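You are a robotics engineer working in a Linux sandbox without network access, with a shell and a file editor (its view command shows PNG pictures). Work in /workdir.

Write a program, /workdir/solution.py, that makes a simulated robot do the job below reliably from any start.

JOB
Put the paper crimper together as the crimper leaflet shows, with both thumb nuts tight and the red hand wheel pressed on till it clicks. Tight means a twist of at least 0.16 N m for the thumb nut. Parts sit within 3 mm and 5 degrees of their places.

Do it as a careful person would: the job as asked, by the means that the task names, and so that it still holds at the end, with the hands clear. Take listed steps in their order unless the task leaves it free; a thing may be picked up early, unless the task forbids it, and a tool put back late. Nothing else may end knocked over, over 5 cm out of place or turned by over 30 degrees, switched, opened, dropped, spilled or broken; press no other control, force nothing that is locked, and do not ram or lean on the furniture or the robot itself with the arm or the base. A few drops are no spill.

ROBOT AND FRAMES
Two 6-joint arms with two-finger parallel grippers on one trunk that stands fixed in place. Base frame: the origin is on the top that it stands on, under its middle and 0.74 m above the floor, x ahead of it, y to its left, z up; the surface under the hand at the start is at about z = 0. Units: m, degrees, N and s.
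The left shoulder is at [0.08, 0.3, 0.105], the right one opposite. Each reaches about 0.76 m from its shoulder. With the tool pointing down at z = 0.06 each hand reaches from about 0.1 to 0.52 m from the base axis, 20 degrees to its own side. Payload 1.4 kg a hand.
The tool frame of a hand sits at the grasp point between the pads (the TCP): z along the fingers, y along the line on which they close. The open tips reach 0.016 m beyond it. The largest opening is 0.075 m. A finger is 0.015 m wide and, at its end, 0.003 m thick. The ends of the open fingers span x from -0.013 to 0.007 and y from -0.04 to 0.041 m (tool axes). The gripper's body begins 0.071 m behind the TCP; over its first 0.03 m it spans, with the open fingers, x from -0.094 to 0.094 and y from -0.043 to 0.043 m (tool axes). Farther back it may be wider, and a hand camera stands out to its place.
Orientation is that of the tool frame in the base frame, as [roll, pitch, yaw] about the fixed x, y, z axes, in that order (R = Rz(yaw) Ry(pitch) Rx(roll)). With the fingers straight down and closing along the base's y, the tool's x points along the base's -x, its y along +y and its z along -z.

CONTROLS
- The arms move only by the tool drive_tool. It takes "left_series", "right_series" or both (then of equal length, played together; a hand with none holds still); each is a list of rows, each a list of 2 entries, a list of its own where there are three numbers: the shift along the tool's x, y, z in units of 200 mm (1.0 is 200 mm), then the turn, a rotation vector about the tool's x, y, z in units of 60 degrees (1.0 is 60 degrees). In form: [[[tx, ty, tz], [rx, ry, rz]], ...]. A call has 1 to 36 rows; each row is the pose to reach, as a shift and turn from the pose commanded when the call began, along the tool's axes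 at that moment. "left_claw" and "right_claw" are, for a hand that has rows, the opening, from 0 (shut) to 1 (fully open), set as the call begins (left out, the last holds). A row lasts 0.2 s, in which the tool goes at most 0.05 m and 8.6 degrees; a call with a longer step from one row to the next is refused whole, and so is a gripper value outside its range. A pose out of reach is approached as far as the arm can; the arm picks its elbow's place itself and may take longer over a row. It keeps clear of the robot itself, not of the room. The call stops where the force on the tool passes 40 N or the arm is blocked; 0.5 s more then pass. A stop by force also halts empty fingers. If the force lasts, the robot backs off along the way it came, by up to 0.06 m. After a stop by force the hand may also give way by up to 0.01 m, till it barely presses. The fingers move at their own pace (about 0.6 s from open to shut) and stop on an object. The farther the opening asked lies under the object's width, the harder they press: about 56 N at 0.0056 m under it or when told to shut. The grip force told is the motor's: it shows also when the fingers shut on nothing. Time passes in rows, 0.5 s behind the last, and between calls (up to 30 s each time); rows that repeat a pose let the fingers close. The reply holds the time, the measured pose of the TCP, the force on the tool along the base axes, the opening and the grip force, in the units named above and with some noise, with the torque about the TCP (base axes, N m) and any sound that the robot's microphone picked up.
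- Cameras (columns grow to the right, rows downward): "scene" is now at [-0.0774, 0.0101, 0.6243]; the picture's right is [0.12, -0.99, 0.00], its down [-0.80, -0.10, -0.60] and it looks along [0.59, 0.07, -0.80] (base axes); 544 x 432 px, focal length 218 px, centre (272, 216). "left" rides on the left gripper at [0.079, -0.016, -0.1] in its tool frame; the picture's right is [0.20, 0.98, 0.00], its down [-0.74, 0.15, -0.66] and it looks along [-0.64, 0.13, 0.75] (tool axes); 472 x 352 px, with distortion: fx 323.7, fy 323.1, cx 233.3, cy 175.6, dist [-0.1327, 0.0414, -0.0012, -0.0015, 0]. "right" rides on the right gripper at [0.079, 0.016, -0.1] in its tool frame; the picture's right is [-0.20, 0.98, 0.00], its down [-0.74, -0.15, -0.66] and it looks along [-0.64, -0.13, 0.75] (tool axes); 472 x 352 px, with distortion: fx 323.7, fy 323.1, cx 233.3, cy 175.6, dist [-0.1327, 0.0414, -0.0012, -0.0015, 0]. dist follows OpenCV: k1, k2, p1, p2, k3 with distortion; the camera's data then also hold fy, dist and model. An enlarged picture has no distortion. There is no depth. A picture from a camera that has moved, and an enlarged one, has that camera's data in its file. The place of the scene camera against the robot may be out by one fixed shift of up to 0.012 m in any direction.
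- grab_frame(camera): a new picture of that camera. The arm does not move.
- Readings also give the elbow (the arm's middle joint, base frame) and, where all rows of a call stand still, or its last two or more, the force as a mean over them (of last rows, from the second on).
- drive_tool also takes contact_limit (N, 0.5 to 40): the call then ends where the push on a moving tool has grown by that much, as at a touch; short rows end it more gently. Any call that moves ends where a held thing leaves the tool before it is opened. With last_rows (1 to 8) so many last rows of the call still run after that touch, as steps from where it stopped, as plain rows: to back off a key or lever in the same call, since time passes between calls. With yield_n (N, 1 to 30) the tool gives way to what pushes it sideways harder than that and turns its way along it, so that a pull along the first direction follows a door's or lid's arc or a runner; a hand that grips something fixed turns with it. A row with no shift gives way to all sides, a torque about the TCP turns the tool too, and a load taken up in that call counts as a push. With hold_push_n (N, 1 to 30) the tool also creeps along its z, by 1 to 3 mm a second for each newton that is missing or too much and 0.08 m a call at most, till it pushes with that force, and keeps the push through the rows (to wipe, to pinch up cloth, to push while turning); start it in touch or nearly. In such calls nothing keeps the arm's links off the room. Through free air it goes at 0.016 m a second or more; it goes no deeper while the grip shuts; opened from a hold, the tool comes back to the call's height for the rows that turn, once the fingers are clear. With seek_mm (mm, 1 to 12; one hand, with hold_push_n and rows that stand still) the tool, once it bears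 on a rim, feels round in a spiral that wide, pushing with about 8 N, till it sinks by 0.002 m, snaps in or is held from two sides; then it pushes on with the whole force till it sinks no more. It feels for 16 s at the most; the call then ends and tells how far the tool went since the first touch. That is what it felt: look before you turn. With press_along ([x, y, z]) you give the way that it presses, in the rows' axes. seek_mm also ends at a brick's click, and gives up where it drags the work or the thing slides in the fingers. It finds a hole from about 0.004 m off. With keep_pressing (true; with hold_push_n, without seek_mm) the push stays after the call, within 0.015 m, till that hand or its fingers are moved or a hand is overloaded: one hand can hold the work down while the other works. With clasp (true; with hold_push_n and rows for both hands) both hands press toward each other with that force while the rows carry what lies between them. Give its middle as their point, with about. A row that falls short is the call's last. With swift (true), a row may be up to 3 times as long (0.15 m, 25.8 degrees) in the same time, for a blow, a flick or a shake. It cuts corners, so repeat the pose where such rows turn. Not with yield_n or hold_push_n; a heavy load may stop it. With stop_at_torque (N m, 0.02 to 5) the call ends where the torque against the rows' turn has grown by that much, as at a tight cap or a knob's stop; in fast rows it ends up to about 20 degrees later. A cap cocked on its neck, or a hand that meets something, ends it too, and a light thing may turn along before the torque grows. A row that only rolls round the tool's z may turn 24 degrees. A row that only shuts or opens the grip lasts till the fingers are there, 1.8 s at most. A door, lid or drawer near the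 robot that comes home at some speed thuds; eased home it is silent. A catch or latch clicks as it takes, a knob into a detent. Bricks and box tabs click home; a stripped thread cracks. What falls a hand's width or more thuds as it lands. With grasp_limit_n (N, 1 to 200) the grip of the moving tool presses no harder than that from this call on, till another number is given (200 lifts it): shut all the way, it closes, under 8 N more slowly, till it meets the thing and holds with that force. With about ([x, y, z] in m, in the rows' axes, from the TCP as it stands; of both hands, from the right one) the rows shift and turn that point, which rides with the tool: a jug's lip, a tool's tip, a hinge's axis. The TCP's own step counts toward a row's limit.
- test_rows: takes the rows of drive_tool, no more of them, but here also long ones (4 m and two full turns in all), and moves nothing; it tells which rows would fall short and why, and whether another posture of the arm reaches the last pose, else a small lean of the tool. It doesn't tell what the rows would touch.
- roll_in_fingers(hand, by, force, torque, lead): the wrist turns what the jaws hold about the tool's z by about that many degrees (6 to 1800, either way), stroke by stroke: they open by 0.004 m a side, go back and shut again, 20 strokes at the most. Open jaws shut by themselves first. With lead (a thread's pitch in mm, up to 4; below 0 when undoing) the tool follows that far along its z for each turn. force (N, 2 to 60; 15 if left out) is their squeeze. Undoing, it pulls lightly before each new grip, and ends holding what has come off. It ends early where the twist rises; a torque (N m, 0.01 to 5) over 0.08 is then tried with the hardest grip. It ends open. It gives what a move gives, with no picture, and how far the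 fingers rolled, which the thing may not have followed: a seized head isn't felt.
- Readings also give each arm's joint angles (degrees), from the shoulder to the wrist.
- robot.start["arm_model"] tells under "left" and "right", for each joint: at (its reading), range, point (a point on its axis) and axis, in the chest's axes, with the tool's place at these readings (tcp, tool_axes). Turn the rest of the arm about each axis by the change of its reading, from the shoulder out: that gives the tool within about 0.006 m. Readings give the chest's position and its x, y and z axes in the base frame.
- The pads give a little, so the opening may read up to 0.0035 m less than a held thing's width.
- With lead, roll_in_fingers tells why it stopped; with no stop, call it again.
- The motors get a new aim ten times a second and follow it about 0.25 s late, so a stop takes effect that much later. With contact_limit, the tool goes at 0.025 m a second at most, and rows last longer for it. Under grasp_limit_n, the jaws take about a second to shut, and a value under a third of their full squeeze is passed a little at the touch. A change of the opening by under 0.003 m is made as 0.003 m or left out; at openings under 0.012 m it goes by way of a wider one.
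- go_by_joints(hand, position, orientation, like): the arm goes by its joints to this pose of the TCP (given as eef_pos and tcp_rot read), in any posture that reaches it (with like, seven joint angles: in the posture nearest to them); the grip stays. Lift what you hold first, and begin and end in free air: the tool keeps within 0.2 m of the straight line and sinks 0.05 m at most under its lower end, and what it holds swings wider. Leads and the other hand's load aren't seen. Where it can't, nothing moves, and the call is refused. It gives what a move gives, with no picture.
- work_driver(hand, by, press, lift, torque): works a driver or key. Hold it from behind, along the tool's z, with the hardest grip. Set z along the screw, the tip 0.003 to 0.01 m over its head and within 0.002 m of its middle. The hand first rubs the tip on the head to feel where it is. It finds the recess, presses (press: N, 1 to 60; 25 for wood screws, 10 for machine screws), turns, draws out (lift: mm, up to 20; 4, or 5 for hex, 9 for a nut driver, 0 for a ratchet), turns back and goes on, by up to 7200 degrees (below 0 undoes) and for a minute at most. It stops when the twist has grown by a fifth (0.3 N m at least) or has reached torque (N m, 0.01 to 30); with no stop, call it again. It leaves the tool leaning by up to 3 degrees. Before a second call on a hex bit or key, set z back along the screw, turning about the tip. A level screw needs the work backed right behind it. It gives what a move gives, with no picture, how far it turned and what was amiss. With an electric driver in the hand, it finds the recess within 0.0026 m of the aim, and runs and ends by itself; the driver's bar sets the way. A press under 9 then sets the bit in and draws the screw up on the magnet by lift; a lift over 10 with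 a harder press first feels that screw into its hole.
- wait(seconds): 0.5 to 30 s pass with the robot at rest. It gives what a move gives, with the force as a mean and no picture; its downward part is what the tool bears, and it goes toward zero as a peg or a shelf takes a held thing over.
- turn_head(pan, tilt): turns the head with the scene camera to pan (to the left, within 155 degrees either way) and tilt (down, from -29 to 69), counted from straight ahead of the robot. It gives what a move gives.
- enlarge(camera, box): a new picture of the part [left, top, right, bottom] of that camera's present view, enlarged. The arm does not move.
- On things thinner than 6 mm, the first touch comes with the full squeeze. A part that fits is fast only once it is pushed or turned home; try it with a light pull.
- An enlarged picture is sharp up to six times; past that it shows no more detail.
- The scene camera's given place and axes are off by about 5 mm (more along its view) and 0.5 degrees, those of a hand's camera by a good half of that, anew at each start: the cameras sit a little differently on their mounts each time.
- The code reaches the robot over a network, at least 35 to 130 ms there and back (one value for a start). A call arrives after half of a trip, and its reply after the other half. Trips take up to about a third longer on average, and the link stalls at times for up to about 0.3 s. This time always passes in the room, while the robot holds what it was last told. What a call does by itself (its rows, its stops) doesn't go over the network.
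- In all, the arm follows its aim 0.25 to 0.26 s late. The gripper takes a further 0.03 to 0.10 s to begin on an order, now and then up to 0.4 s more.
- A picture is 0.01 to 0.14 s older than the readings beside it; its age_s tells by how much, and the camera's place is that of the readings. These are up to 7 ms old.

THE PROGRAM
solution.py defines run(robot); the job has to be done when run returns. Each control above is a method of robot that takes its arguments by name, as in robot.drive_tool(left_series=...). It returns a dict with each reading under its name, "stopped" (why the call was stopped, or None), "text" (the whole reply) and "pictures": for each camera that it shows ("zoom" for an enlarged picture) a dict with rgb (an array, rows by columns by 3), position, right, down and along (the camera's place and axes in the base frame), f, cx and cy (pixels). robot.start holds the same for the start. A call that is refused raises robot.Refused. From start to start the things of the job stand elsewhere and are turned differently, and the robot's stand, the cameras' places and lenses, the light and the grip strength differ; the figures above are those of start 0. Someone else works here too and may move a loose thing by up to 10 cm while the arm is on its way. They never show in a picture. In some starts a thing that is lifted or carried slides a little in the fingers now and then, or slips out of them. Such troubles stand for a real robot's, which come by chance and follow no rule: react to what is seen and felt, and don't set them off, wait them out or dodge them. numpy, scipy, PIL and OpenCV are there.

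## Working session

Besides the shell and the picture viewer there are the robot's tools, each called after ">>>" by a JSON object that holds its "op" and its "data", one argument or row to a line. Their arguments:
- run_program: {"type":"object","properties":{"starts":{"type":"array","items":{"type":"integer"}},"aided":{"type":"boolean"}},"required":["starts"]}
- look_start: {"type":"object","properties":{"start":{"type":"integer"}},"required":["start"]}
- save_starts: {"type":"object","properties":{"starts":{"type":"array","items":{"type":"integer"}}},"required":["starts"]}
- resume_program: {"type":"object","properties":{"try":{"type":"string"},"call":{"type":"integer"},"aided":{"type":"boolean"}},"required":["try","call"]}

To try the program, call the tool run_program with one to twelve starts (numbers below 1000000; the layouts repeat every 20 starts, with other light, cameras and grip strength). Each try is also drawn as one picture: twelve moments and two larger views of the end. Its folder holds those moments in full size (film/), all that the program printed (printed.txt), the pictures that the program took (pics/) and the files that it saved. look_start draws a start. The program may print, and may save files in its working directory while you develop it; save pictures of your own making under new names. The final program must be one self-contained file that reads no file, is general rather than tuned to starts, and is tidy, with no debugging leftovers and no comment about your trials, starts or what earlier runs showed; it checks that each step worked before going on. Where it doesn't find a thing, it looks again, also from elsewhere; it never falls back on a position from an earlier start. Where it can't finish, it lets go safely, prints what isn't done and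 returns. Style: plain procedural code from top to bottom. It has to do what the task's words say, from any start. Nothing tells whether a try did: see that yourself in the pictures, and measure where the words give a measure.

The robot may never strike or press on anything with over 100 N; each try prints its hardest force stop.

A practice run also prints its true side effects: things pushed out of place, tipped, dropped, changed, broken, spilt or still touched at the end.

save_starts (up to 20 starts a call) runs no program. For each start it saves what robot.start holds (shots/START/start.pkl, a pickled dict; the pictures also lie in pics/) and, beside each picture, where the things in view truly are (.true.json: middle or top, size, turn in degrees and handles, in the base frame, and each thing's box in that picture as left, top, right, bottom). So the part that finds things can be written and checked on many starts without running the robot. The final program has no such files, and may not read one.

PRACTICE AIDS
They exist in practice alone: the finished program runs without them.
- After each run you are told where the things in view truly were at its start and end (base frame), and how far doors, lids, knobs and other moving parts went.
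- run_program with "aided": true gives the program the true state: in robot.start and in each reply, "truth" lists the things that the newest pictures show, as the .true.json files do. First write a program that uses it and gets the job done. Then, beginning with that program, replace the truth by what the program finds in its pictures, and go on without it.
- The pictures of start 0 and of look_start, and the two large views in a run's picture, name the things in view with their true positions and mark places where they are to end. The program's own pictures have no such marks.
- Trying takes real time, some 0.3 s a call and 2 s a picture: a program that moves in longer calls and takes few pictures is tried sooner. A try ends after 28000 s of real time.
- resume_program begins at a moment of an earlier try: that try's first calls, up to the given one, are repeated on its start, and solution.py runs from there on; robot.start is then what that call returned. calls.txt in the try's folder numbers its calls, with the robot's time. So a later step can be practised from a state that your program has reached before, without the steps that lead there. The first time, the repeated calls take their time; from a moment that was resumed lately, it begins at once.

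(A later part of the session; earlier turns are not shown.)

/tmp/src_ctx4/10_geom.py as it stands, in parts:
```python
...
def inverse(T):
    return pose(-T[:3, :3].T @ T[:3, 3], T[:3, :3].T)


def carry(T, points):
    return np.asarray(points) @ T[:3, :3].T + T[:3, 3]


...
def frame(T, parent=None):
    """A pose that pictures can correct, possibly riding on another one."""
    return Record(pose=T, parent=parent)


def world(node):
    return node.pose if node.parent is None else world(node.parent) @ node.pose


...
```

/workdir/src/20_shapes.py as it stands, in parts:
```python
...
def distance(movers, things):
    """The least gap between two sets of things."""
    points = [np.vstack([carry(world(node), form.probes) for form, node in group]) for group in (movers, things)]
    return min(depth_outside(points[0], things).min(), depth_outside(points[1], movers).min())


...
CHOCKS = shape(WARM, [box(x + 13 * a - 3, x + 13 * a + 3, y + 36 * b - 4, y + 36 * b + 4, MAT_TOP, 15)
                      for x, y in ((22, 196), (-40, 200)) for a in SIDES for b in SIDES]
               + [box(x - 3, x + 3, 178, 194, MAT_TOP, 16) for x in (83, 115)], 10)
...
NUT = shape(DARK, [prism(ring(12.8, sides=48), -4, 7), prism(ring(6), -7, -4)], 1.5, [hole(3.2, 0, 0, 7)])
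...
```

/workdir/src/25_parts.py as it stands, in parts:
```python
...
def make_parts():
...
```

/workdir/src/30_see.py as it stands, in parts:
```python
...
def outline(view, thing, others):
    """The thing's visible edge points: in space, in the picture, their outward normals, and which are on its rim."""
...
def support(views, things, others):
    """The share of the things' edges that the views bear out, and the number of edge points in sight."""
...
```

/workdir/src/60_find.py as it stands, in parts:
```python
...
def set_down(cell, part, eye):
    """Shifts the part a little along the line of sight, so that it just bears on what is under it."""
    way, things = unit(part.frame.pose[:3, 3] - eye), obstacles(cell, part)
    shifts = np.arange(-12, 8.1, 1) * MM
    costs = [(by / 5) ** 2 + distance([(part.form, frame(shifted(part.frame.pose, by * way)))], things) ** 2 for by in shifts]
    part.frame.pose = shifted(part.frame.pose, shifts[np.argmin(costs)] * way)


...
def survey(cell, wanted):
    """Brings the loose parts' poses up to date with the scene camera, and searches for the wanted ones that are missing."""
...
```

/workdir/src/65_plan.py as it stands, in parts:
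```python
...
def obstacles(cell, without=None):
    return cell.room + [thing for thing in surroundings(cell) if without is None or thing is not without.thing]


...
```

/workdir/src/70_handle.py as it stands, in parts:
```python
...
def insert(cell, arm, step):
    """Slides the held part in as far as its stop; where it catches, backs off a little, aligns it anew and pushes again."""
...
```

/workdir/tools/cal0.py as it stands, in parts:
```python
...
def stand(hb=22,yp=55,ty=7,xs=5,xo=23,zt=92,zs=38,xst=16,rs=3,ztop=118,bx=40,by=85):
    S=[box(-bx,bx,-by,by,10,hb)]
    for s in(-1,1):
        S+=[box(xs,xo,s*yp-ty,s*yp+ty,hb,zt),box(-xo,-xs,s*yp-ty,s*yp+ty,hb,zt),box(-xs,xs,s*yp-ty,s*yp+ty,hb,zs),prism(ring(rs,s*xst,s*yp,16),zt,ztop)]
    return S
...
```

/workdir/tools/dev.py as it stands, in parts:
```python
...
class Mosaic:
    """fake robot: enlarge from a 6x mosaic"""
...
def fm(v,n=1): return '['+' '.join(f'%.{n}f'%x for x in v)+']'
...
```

```bash
cd /workdir; cp -r src /tmp/src_ctx5; cat > /tmp/t.py <<'EOF'
import sys;sys.path.insert(0,'/workdir/tools')
import dev
from dev import *
NUT.sheen=float(sys.argv[1])
def test(n):
    m=Mosaic(n);cell=m.cell;cell.room.insert(0,(CHOCKS,cell.stand));cell.stand.parent=None;o=[]
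    s=[t for t in m.truth if t['name']=='crimper stand'][0]['centre']
    bp=dev.best_pose if not hasattr(dev,'bp0') else dev.bp0;dev.bp0=bp
    def best(cell,view,part,place,others):
        r=bp(cell,view,part,place,others);sh,c=support([view],[part.thing],others);c0=len(outline(Record(**dict(vars(view),robot=[])),part.thing,[]).uv)
        W=inverse(cell.stand.pose)@part.frame.pose;cc=carry(W,(part.form.corners.min(0)+part.form.corners.max(0))/2)
        d=min([np.linalg.norm(np.array(t['centre'])-[s[0],s[1],0]-cc) for t in m.truth if t['name']==part.name]+[1])
        P=part.frame.pose;set_down(cell,part,world(view.frame)[:3,3]);g=distance([part.thing],obstacles(cell,part));part.frame.pose=P
        o.append('%s%s %.2f %d/%d g%.0f'%('' if d<.012 else 'X',part.name[-3:],r,c,c0,g*1e3)+('' if d<.012 else fm(cc*1e3,0)));return r
    dev.best_pose=best
    survey(cell,cell.parts);o.append('||')
    extra=make_parts()
    for p in (extra[0],extra[2],extra[3],extra[4],extra[6]): cell.parts.append(p);survey(cell,[p]);cell.parts.pop()
    return '%d: '%n+' | '.join(o)+'\n'
from multiprocessing import Pool
print(''.join(Pool(2).map(test,[1,4,6,10,12,13,14,15,16,18])))
EOF
export OMP_NUM_THREADS=1 OPENBLAS_NUM_THREADS=1; time python3 /tmp/t.py 0.3
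```

```text
1: ler 0.93 257/257 g-0 | ler 0.96 198/198 g0 | ate 0.98 327/327 g0 | eel 1.00 92/92 g-1 | ock 0.95 261/261 g-0 | ock 0.99 230/230 g0 | nut 0.98 110/110 g0 | nut 1.00 109/109 g-0 | || | Xler 0.00 0/0 g-13[-314 -11 0] | Xler 0.50 250/250 g-12[189 -72 13] | Xler 0.50 240/240 g-1[170 80 15] | Xate 0.51 306/306 g-10[204 -4 -0] | Xate 0.51 306/306 g-9[205 -5 -1] | Xate 0.59 326/326 g-14[193 89 7] | Xnut 0.60 99/111 g-4[-34 267 22] | Xnut 0.59 113/113 g-0[-55 269 23] | Xnut 0.56 101/110 g-0[20 266 22]
4: ler 0.92 257/257 g-0 | ler 0.94 198/198 g0 | ate 0.99 327/327 g-0 | eel 1.00 92/92 g-1 | ock 0.98 184/184 g0 | ock 0.98 230/230 g0 | nut 0.98 109/109 g0 | nut 0.98 109/109 g0 | || | Xler 0.43 236/236 g-4[176 -83 12] | Xler 0.53 245/245 g-23[242 -154 15] | Xler 0.46 227/227 g-2[175 -55 14] | Xate 0.48 306/306 g-9[177 -89 9] | Xate 0.45 306/306 g-9[177 -90 9] | Xate 0.57 306/306 g-12[202 -46 5] | Xnut 0.58 115/115 g-1[-44 270 24] | Xnut 0.70 60/109 g-6[89 182 18]
6: ler 0.93 258/258 g-0 | ler 0.95 198/198 g-0 | ate 1.00 327/327 g0 | eel 0.99 92/92 g-1 | ock 0.98 178/178 g-0 | ock 0.92 124/124 g0 | nut 1.00 78/109 g0 | nut 0.97 87/109 g-0 | || | Xler 0.41 251/251 g-12[187 108 16] | Xler 0.42 253/253 g-15[190 122 12] | Xler 0.53 159/255 g-10[-41 225 22] | Xate 0.55 297/297 g-16[215 115 3] | Xate 0.37 255/326 g-3[186 179 2] | Xate 0.14 207/326 g0[66 321 2] | Xnut 0.56 89/106 g-0[-92 -77 12] | Xnut 0.58 91/105 g-0[-97 -75 22] | Xnut 0.79 58/109 g-5[89 183 17]
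10: ler 0.97 249/249 g-0 | ler 0.90 197/197 g-0 | ate 1.00 326/326 g0 | eel 0.99 101/101 g-0 | ock 0.97 146/146 g0 | ock 0.95 257/259 g-0 | nut 1.00 109/109 g-0 | nut 1.00 109/109 g-0 | || | Xler 0.56 263/263 g-18[192 58 9] | Xler 0.55 225/225 g-12[187 61 12] | Xler 0.47 252/252 g-14[190 -20 14] | Xate 0.53 234/306 g-3[187 66 1] | Xate 0.38 307/326 g-3[221 -2 3] | Xate 0.54 234/306 g-3[187 66 1] | Xnut 0.81 58/112 g-0[95 -378 13]
12: ler 0.90 259/259 g-0 | ler 0.95 199/199 g0 | ate 1.00 327/327 g0 | eel 1.00 92/92 g-1 | ock 0.94 232/232 g-0 | ock 0.93 232/232 g0 | nut 0.99 109/109 g-0 | Xnut 0.97 55/110 g-0[75 -59 17] | || | Xler 0.57 17/265 g-10[-201 360 15] | Xler 0.41 254/254 g-4[177 -126 12] | Xler 0.41 251/251 g-20[227 -195 12] | Xate 0.33 255/327 g-5[187 210 1] | Xate 0.49 302/306 g-13[181 -116 6] | Xate 0.44 326/326 g-15[211 -94 1] | Xnut 0.62 114/115 g-1[-48 270 24] | Xnut 0.73 55/121 g-7[91 183 17]
13: ler 0.93 258/258 g-0 | ler 0.95 199/199 g-0 | ate 0.98 326/326 g-0 | eel 0.98 94/94 g-0 | ock 1.00 146/146 g-0 | ock 0.95 258/258 g-0 | nut 1.00 109/109 g0 | nut 0.98 109/109 g0 | || | Xler 0.40 248/248 g-15[189 114 12] | Xler 0.15 186/263 g-0[-83 345 13] | Xler 0.39 248/248 g-10[185 114 17] | Xate 0.32 256/326 g-6[185 135 1] | Xate 0.34 256/326 g-3[186 137 2] | Xate 0.08 208/326 g-3[128 321 2] | Xnut 0.51 124/124 g-0[-172 210 13] | Xnut 0.46 123/123 g-17[-171 -261 12] | Xnut 0.50 125/125 g0[-171 210 12]
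14: ler 0.94 257/257 g-0 | ler 0.96 198/198 g0 | ate 0.96 327/327 g-0 | eel 1.00 92/92 g-0 | ock 1.00 176/176 g-0 | ock 0.95 232/232 g0 | nut 0.96 110/110 g0 | nut 0.99 109/109 g0 | || | Xler 0.68 255/255 g-1[173 -137 12] | Xate 0.38 267/326 g-15[184 130 2] | Xate 0.36 259/326 g-3[170 -136 4] | Xate 0.49 306/306 g-13[202 55 -1] | Xnut 0.58 96/111 g-4[-35 266 22] | Xnut 0.54 88/98 g-1[26 267 24] | Xnut 0.70 100/122 g-7[83 184 24]
15: ler 0.95 256/256 g0 | ler 0.95 198/198 g0 | ate 1.00 327/327 g0 | eel 1.00 96/96 g-0 | ock 0.94 174/174 g-0 | ock 0.99 178/187 g-0 | nut 1.00 107/110 g-0 | nut 0.99 110/110 g0 | || | Xler 0.72 257/257 g-0[171 -122 13] | Xate 0.44 265/265 g-8[239 -120 6] | Xate 0.46 326/326 g-4[236 -120 6] | Xate 0.48 326/326 g-13[195 83 7] | Xnut 0.60 69/110 g-1[-26 263 20] | Xnut 0.67 94/97 g-2[-43 269 24]
16: ler 0.95 255/255 g-0 | ler 0.96 198/198 g0 | ate 0.99 327/327 g0 | eel 0.99 94/94 g-1 | ock 0.99 228/228 g0 | ock 0.97 64/67 g-0 | nut 0.99 109/109 g-0 | nut 0.95 110/110 g0 | || | Xler 0.56 57/263 g-19[-195 346 13] | Xler 0.38 239/239 g-16[191 116 13] | Xler 0.38 253/253 g-15[190 116 13] | Xate 0.36 255/326 g-3[187 160 1] | Xate 0.13 220/326 g-3[-35 290 1] | Xate 0.26 326/326 g-0[-122 216 4] | Xnut 0.84 73/99 g-0[-183 311 12]
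18: ler 0.91 263/263 g0 | ler 0.95 206/206 g-0 | ate 1.00 326/326 g-0 | eel 0.97 92/92 g-1 | ock 0.99 184/185 g0 | ock 1.00 177/182 g-0 | nut 0.99 109/109 g-0 | nut 0.96 73/109 g0 | || | Xler 0.65 201/248 g-0[174 -138 11] | Xler 0.67 249/249 g-0[173 -138 11] | Xate 0.53 326/326 g-12[193 83 8] | Xate 0.43 232/326 g-3[170 -135 4] | Xate 0.44 326/326 g-11[182 132 4] | Xnut 0.66 101/101 g-3[40 272 22]

real	3m4.028s
user	5m3.827s
sys	0m0.894s
```

```bash
cd /workdir && wc -l src/*.py && cat src/10_geom.py src/20_shapes.py src/25_parts.py
```

```text
   81 src/10_geom.py
  165 src/20_shapes.py
   63 src/25_parts.py
  190 src/30_see.py
   62 src/40_kin.py
  192 src/50_arm.py
   97 src/55_look.py
  132 src/60_find.py
  202 src/65_plan.py
  219 src/70_handle.py
  103 src/75_fasten.py
  124 src/80_job.py
 1630 total
from types import SimpleNamespace as Record

import cv2
import numpy as np
from scipy.spatial import ConvexHull
from scipy.spatial.transform import Rotation

MM = 0.001
DEG = np.pi / 180
X, Y, Z = np.eye(3)


# ---------------------------------------------------------------- poses, as 4 x 4 matrices

def pose(place=(0, 0, 0), axes=np.eye(3)):
    T = np.eye(4)
    T[:3, :3], T[:3, 3] = axes, place
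    return T


def unit(v):
    return np.asarray(v, float) / np.maximum(np.linalg.norm(v, axis=-1, keepdims=True), 1e-12)


def spin(vector):
    return cv2.Rodrigues(np.asarray(vector, float))[0]


def turn(axis, degrees):
    return spin(degrees * DEG * unit(axis))


def rotvec(axes):
    return Rotation.from_matrix(axes).as_rotvec()


def angle(a, b):
    return np.arccos(np.clip(unit(a) @ unit(b), -1, 1)) / DEG


def inverse(T):
    return pose(-T[:3, :3].T @ T[:3, 3], T[:3, :3].T)


def carry(T, points):
    return np.asarray(points) @ T[:3, :3].T + T[:3, 3]


def shifted(T, by):
    return pose(T[:3, 3] + by, T[:3, :3])


def gap(A, B):
    """Shift and turn, along the outer frame's axes, that lead from pose A to pose B."""
    return np.r_[B[:3, 3] - A[:3, 3], rotvec(B[:3, :3] @ A[:3, :3].T)]


def stepped(T, step):
    return pose(T[:3, 3] + step[:3], spin(step[3:]) @ T[:3, :3])


def own_gap(A, B):
    """The same, along A's own axes."""
    return gap(np.eye(4), inverse(A) @ B)


def own_step(T, step):
    return T @ pose(step[:3], spin(step[3:]))


def frame(T, parent=None):
    """A pose that pictures can correct, possibly riding on another one."""
    return Record(pose=T, parent=parent)


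def world(node):
    return node.pose if node.parent is None else world(node.parent) @ node.pose


def rides_on(node, other):
    return node is not None and (node is other or rides_on(node.parent, other))


# ---------------------------------------------------------------- shapes made of convex solids (sizes in mm)

TEAL, GREEN, WARM, PALE, BRASS, RED, DARK = range(7)


def ring(radius, x=0.0, y=0.0, sides=32):
    a = np.arange(sides) * 2 * np.pi / sides
    return np.c_[x + radius * np.cos(a), y + radius * np.sin(a)]


def prism(outline, low, high):
    return np.array([[x, y, z] for z in (low, high) for x, y in outline]) * MM


def box(x0, x1, y0, y1, low, high):
    return prism([(x0, y0), (x1, y0), (x1, y1), (x0, y1)], low, high)


def axle(radius, y0, y1):
    return prism(ring(radius), y0, y1)[:, [0, 2, 1]]


def hole(radius, x, y, z):
    """Edge points of a hole's rim in a level face at height z, which looks away from z = 0."""
    out = np.c_[ring(1, sides=24), np.zeros(24)]
    normal = np.sign(z) * Z - 0.02 * out
    return np.c_[(np.array([x, y, z]) + radius * out) * MM, np.cross(Z, out), normal, normal, -out]


def lobed(y):
    """Edge points of the hand wheel's wavy rim at y."""
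    a = np.arange(128) * 2 * np.pi / 128
    places = (19.5 - 0.8 * np.cos(16 * a))[:, None] * np.c_[np.cos(a), 0 * a, np.sin(a)] + y * Y
    along = unit(np.roll(places, -1, 0) - np.roll(places, 1, 0))
    face, side = np.tile(np.sign(y) * Y, (128, 1)), np.cross(Y, along)
    return np.c_[places * MM, along, face, side, unit(face + side)]


def edges_of(corners, spacing):
    """Points on a solid's edges: place, direction, the two faces' normals and the way out."""
    hull, rows = ConvexHull(corners), []
    for i, (face, others) in enumerate(zip(hull.simplices, hull.neighbors)):
        for k, j in enumerate(others):
            n1, n2 = hull.equations[i, :3], hull.equations[j, :3]
            if j > i and n1 @ n2 < 0.9999:
                a, b = corners[np.delete(face, k)]
                count = max(1, int(np.linalg.norm(b - a) / spacing))
                places = a + np.outer(np.arange(count) + 0.5, b - a) / count
                rows.append(np.c_[places, np.tile(np.r_[unit(b - a), n1, n2, unit(n1 + n2)], (count, 1))])
    return np.vstack(rows)


def shape(tint, solids, spacing, holes=(), sheen=0.0, graze=0.0):
    """The solids' planes, bounding balls and free edge points.

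    Sheen is how readily it mirrors other colours; graze is the sine of the angle below which its faces mirror alone.
    """
    planes = [np.unique(ConvexHull(s).equations.round(8), axis=0) for s in solids]
    edges = list(holes)
    for i, solid in enumerate(solids):
        e = edges_of(solid, spacing * MM)
        for p in planes[:i] + planes[i + 1:]:
            e = e[(e[:, :3] @ p[:, :3].T + p[:, 3]).max(1) > 1e-5]
        edges.append(e)
    balls = [(s.mean(0), np.linalg.norm(s - s.mean(0), axis=1).max()) for s in solids]
    edges, corners = np.vstack(edges), np.vstack(solids)
    probes = np.vstack([corners, edges[:, :3]])
    probes = probes[np.unique((probes / (3 * MM)).round(), axis=0, return_index=True)[1]]
    return Record(tint=tint, sheen=sheen, graze=graze, planes=planes, balls=balls, edges=edges, corners=corners, probes=probes)


def hidden(points, eye, things):
    """Which of the points the things hide from the eye."""
    out = np.zeros(len(points), bool)
    for form, node in things:
        T = world(node)
        start, rays = carry(inverse(T), eye), (points - eye) @ T[:3, :3]
        ways = unit(rays)
        for p, (middle, radius) in zip(form.planes, form.balls):
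            near = ((middle - start) ** 2).sum() - (ways @ (middle - start)) ** 2 < radius ** 2
            if near.any():
                height, rate = p[:, :3] @ start + p[:, 3] + 1e-4, rays[near] @ p[:, :3].T
                t = -height / np.where(np.abs(rate) < 1e-12, 1e-12, rate)
                enter, leave = np.where(rate < 0, t, 0).max(1), np.where(rate >= 0, t, 1).min(1)
                out[near] |= np.maximum(enter, 0) < np.minimum(leave, 1)
    return out


def depth_outside(points, things):
    """How far each point lies outside the nearest solid; below zero inside."""
    out = np.full(len(points), 1.0)
    for form, node in things:
        local = carry(inverse(world(node)), points)
        for p, (middle, radius) in zip(form.planes, form.balls):
            near = ((local - middle) ** 2).sum(1) < (radius + 0.03) ** 2
            if near.any():
                out[near] = np.minimum(out[near], (local[near] @ p[:, :3].T + p[:, 3]).max(1))
    return out


def distance(movers, things):
    """The least gap between two sets of things."""
    points = [np.vstack([carry(world(node), form.probes) for form, node in group]) for group in (movers, things)]
    return min(depth_outside(points[0], things).min(), depth_outside(points[1], movers).min())


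# ---------------------------------------------------------------- the crimper, about the stand's middle on the table

SIDES = (1, -1)
MAT_TOP, POST_TOP, STUD_TOP = 10, 93, 117.7
STAND = shape(TEAL, [box(-40, 40, -85, 85, MAT_TOP, 22)]
              + [box(x0, x1, 55 * s - 7, 55 * s + 7, 22, top) for s in SIDES
                 for x0, x1, top in ((-23, -5.5, POST_TOP), (-5.5, 5.5, 40), (5.5, 23, POST_TOP))], 2.5)
STUDS = shape(WARM, [prism(ring(3, 17 * s, 55 * s, 16), POST_TOP, STUD_TOP) for s in SIDES], 2)
MAT = shape(GREEN, [box(-93, 156.5, -285, 285, MAT_TOP - 0.5, MAT_TOP)], 8)
RAILS = shape(WARM, [box(-93, 156.5, 273.8 * s, 285 * s, MAT_TOP, 27) for s in SIDES], 10)
PEGS = shape(WARM, [box(x - 7, x + 7, y - 6, y + 6, MAT_TOP, 26.5) for x in (-50, -22) for y in (-146, -212)], 4)
RISERS = shape(WARM, [box(38, 78, y - 5, y + 5, MAT_TOP, 20) for y in (-146, -226)], 4)
CHOCKS = shape(WARM, [box(x + 13 * a - 3, x + 13 * a + 3, y + 36 * b - 4, y + 36 * b + 4, MAT_TOP, 15)
                      for x, y in ((22, 196), (-40, 200)) for a in SIDES for b in SIDES]
               + [box(x - 3, x + 3, 178, 194, MAT_TOP, 16) for x in (83, 115)], 10)
BOARD = shape(WARM, [box(-93, 156.5, -285, 285, 0, MAT_TOP - 0.5)], 100)
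TABLE = shape(WARM, [box(-600, 600, -900, 900, -30, 0)], 1000)
LEAFLET = shape(PALE, [np.array([(x, y, z) for x, z in ((170, 0), (310, 265), (370, 0)) for y in (-300, 300)]) * MM], 30)

ROLLER = [axle(13.3, -47, 47), axle(5, 47, 61)]
IDLER = shape(PALE, ROLLER + [axle(5, -61, -47)], 2, sheen=0.4)
DRIVER = shape(PALE, ROLLER + [axle(5, -63, -47), axle(8, -67, -63), axle(3.8, -81, -67)], 2, sheen=0.4)
BLOCK = shape(BRASS, [box(-23, 23, -7, 7, -5, 5), box(-5, 5, -6, 6, -20, -5)], 1.2,
              [hole(3.5, x, 0, z) for x in (-17, 17) for z in (-5, 5)], sheen=0.2, graze=0.33)
PLATE = shape(PALE, [prism(np.vstack([ring(4, 21 * a, 62 * b, 16) for a in SIDES for b in SIDES]), -3, 3)], 2,
              [hole(3.5, 17 * s, 55 * s, z) for s in SIDES for z in (-3, 3)])
NUT = shape(DARK, [prism(ring(12.8, sides=48), -4, 7), prism(ring(6), -7, -4)], 1.5, [hole(3.2, 0, 0, 7)])
WHEEL = shape(RED, [np.vstack([lobed(y)[4::8, :3] for y in (-10, 10)])], 1.5, graze=0.33)
WHEEL.edges = np.vstack([WHEEL.edges[np.abs(WHEEL.edges[:, 4]) > 0.9], lobed(-10), lobed(10)])
BORE = Record(**dict(vars(WHEEL), edges=hole(4, 0, 0, 10).reshape(-1, 5, 3)[..., [0, 2, 1]].reshape(-1, 15)))


# ---------------------------------------------------------------- the hand, about the TCP

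def finger(side):
    """One finger beside its pad's plane, from cross sections: z, x of back and front, inner y, outer y of both."""
    cuts = [(16, -5.8, 5.1, 0, 2.9, 2.9), (3.8, -17, 5.3, 0, 5.1, 0.5), (-9.7, -28.3, 5.1, 0.6, 7.3, 1),
            (-55.4, -69.9, 5.7, 3.6, 25.9, 15)]
    layers = [[(front, inner, z), (front, a, z), (back, inner, z), (back, b, z)] for z, back, front, inner, a, b in cuts]
    return shape(DARK, [np.array(low + high) * [1, side, 1] * MM for low, high in zip(layers, layers[1:])], 1.5)


def knuckle(side):
    wedge = [(x, y * side, z) for x, z in ((6, -55), (-50, -36), (-94, -53), (-94, -80), (6, -80))
             for y in (2, 27 if z < -50 else 14)]
    return shape(DARK, [np.array(wedge) * MM], 8)


FINGERS = [finger(s) for s in SIDES]
KNUCKLES = [knuckle(s) for s in SIDES]
PALMS = {s: shape(DARK, [box(-94, 6, -45, 45, -101, -69), prism(ring(33, -44, 0, 8), -205, -101),
                         prism([(-15, -3 * s - 8), (-15, -3 * s + 8), (66, -16 * s - 8), (66, -16 * s + 8)], -117, -103)], 10)
         for s in SIDES}
LENS = shape(DARK, [box(-14, 14, -14, 14, -26, 1.5)], 8)
TRUNK = shape(DARK, [prism(ring(50, sides=8), 0, 40), prism(ring(28, sides=8), 40, 600)]
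              + [prism(ring(60, 60, 300 * s, 8), 0, 150) for s in SIDES], 30)
LINK = shape(DARK, [prism(ring(50, sides=8), -45, 305)], 100)


# ---------------------------------------------------------------- the parts and the leaflet's steps

def hand_axes(heading, pitch):
    """Fingers down and the camera looking toward the heading; pitch leans the fingers that way."""
    return turn(Z, heading) @ turn(Y, 180 - pitch)


def grips(heading, width, reaches, floor, cost=0.0):
    """Tool poses on a part: the tips reach past its middle, but not below the floor (mm)."""
    out = []
    for pitch in range(-140, 141, 5):
        axes = hand_axes(heading, pitch)
        for k, reach in enumerate(reaches):
            tip = reach * axes[:, 2]
            tip[2] = max(tip[2], floor + 5.5 * abs(np.sin(pitch * DEG)))
            out.append(Record(pose=pose((tip - 16 * axes[:, 2]) * MM, axes), width=width * MM, cost=cost + k))
    return out


def make_part(name, form, holds, rests=(), twins=(), round_about=np.zeros(3)):
    """Rests are the further ways in which it can lie, first on its side; twins are the turns that leave it the same."""
    node = frame(np.eye(4))
    return Record(name=name, form=form, frame=node, thing=(form, node), grips=holds, round_about=round_about,
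                  rests=[np.eye(3), *rests], twins=[pose(axes=R) for R in (np.eye(3), *twins)],
                  radius=np.linalg.norm(form.corners, axis=1).max(), known=False, placed=False)


def make_parts():
    half_turn, over = [turn(Z, 180)], [turn(X, 90), turn(X, 180)]
    lobes, knurls = [turn(Y, 22.5 * k) for k in range(1, 16)], [turn(Z, 15 * k) for k in range(1, 24)]
    roller = grips(90, 27, (8, 4), -8) + grips(-90, 27, (8, 4), -8)
    block = grips(0, 14, (5, 2), -4.2) + grips(90, 46, (5, 3, 1), -4.2, cost=2)
    wheel = grips(90, 39, (8, 5), -8) + grips(-90, 39, (8, 5), -8)
    return ([make_part("driving roller", DRIVER, roller, round_about=Y),
             make_part("idler roller", IDLER, roller, twins=half_turn, round_about=Y),
             make_part("bridge plate", PLATE, grips(90, 50, (6, 1.5), -6), twins=half_turn),
             make_part("hand wheel", WHEEL, wheel, [turn(X, -90), turn(X, 90), turn(Y, 11)], lobes, Y)]
            + [make_part("pressure block", BLOCK, block, over + [turn(Y, 38)], half_turn) for _ in SIDES]
            + [make_part("thumb nut", NUT, grips(0, 26, (4, 2), -4), over, knurls, Z) for _ in SIDES])


def step_of(label, name, seat, key, entry, pitches, shift, tilt, stop=0, way=-Z):
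    """A part goes along the way to its seat. Over the last mm, the entry, it fits closely, first at the key point.

    It slides as far as the stop; the rest takes a thread or a press. The pitches are the hand's least, best and
    greatest one there; shift and tilt tell how well the part must be in line.
    """
    return Record(label=label, name=name, seat=np.array(seat) * MM, key=np.array(key) * MM, entry=entry * MM, stop=stop * MM, way=way,
                  pitches=pitches, tolerance=spread(shift, tilt), twin=np.eye(4), part=None)


def make_steps():
    posts, close = [("left", 1), ("right", -1)], (0.35, 0.35, 2)
    return ([step_of(name, name, (0, 0, z), (0, 0, 0), 105.5 - z, (0, 25, 45), (0.9, 0.45, 2), (0.9, 30, 0.8))
             for name, z in (("driving roller", 45.6), ("idler roller", 72.6))]
            + [step_of(side + " pressure block", "pressure block", (0, 55 * s, 98.7), (17 * s, 0, -5), STUD_TOP - 93.7,
                       (-10, 12, 40), close, (2, 1.5, 1.5)) for side, s in posts]
            + [step_of("bridge plate", "bridge plate", (0, 0, 107), (0, 0, -3), STUD_TOP - 104, (0, 20, 45), close, (0.8, 1.5, 0.3))]
            + [step_of(side + " thumb nut", "thumb nut", (17 * s, 55 * s, 117), (0, 0, -7), STUD_TOP - 110,
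                       (15, 18, 25), close, (1.5, 1.5, 30), 6) for side, s in posts]
            + [step_of("hand wheel", "hand wheel", (0, -77, 45.6), (0, 10, 0), 14, (35, 55, 65), (0.35, 2, 0.35), (1.2, 30, 1.2), 3, Y)])
```

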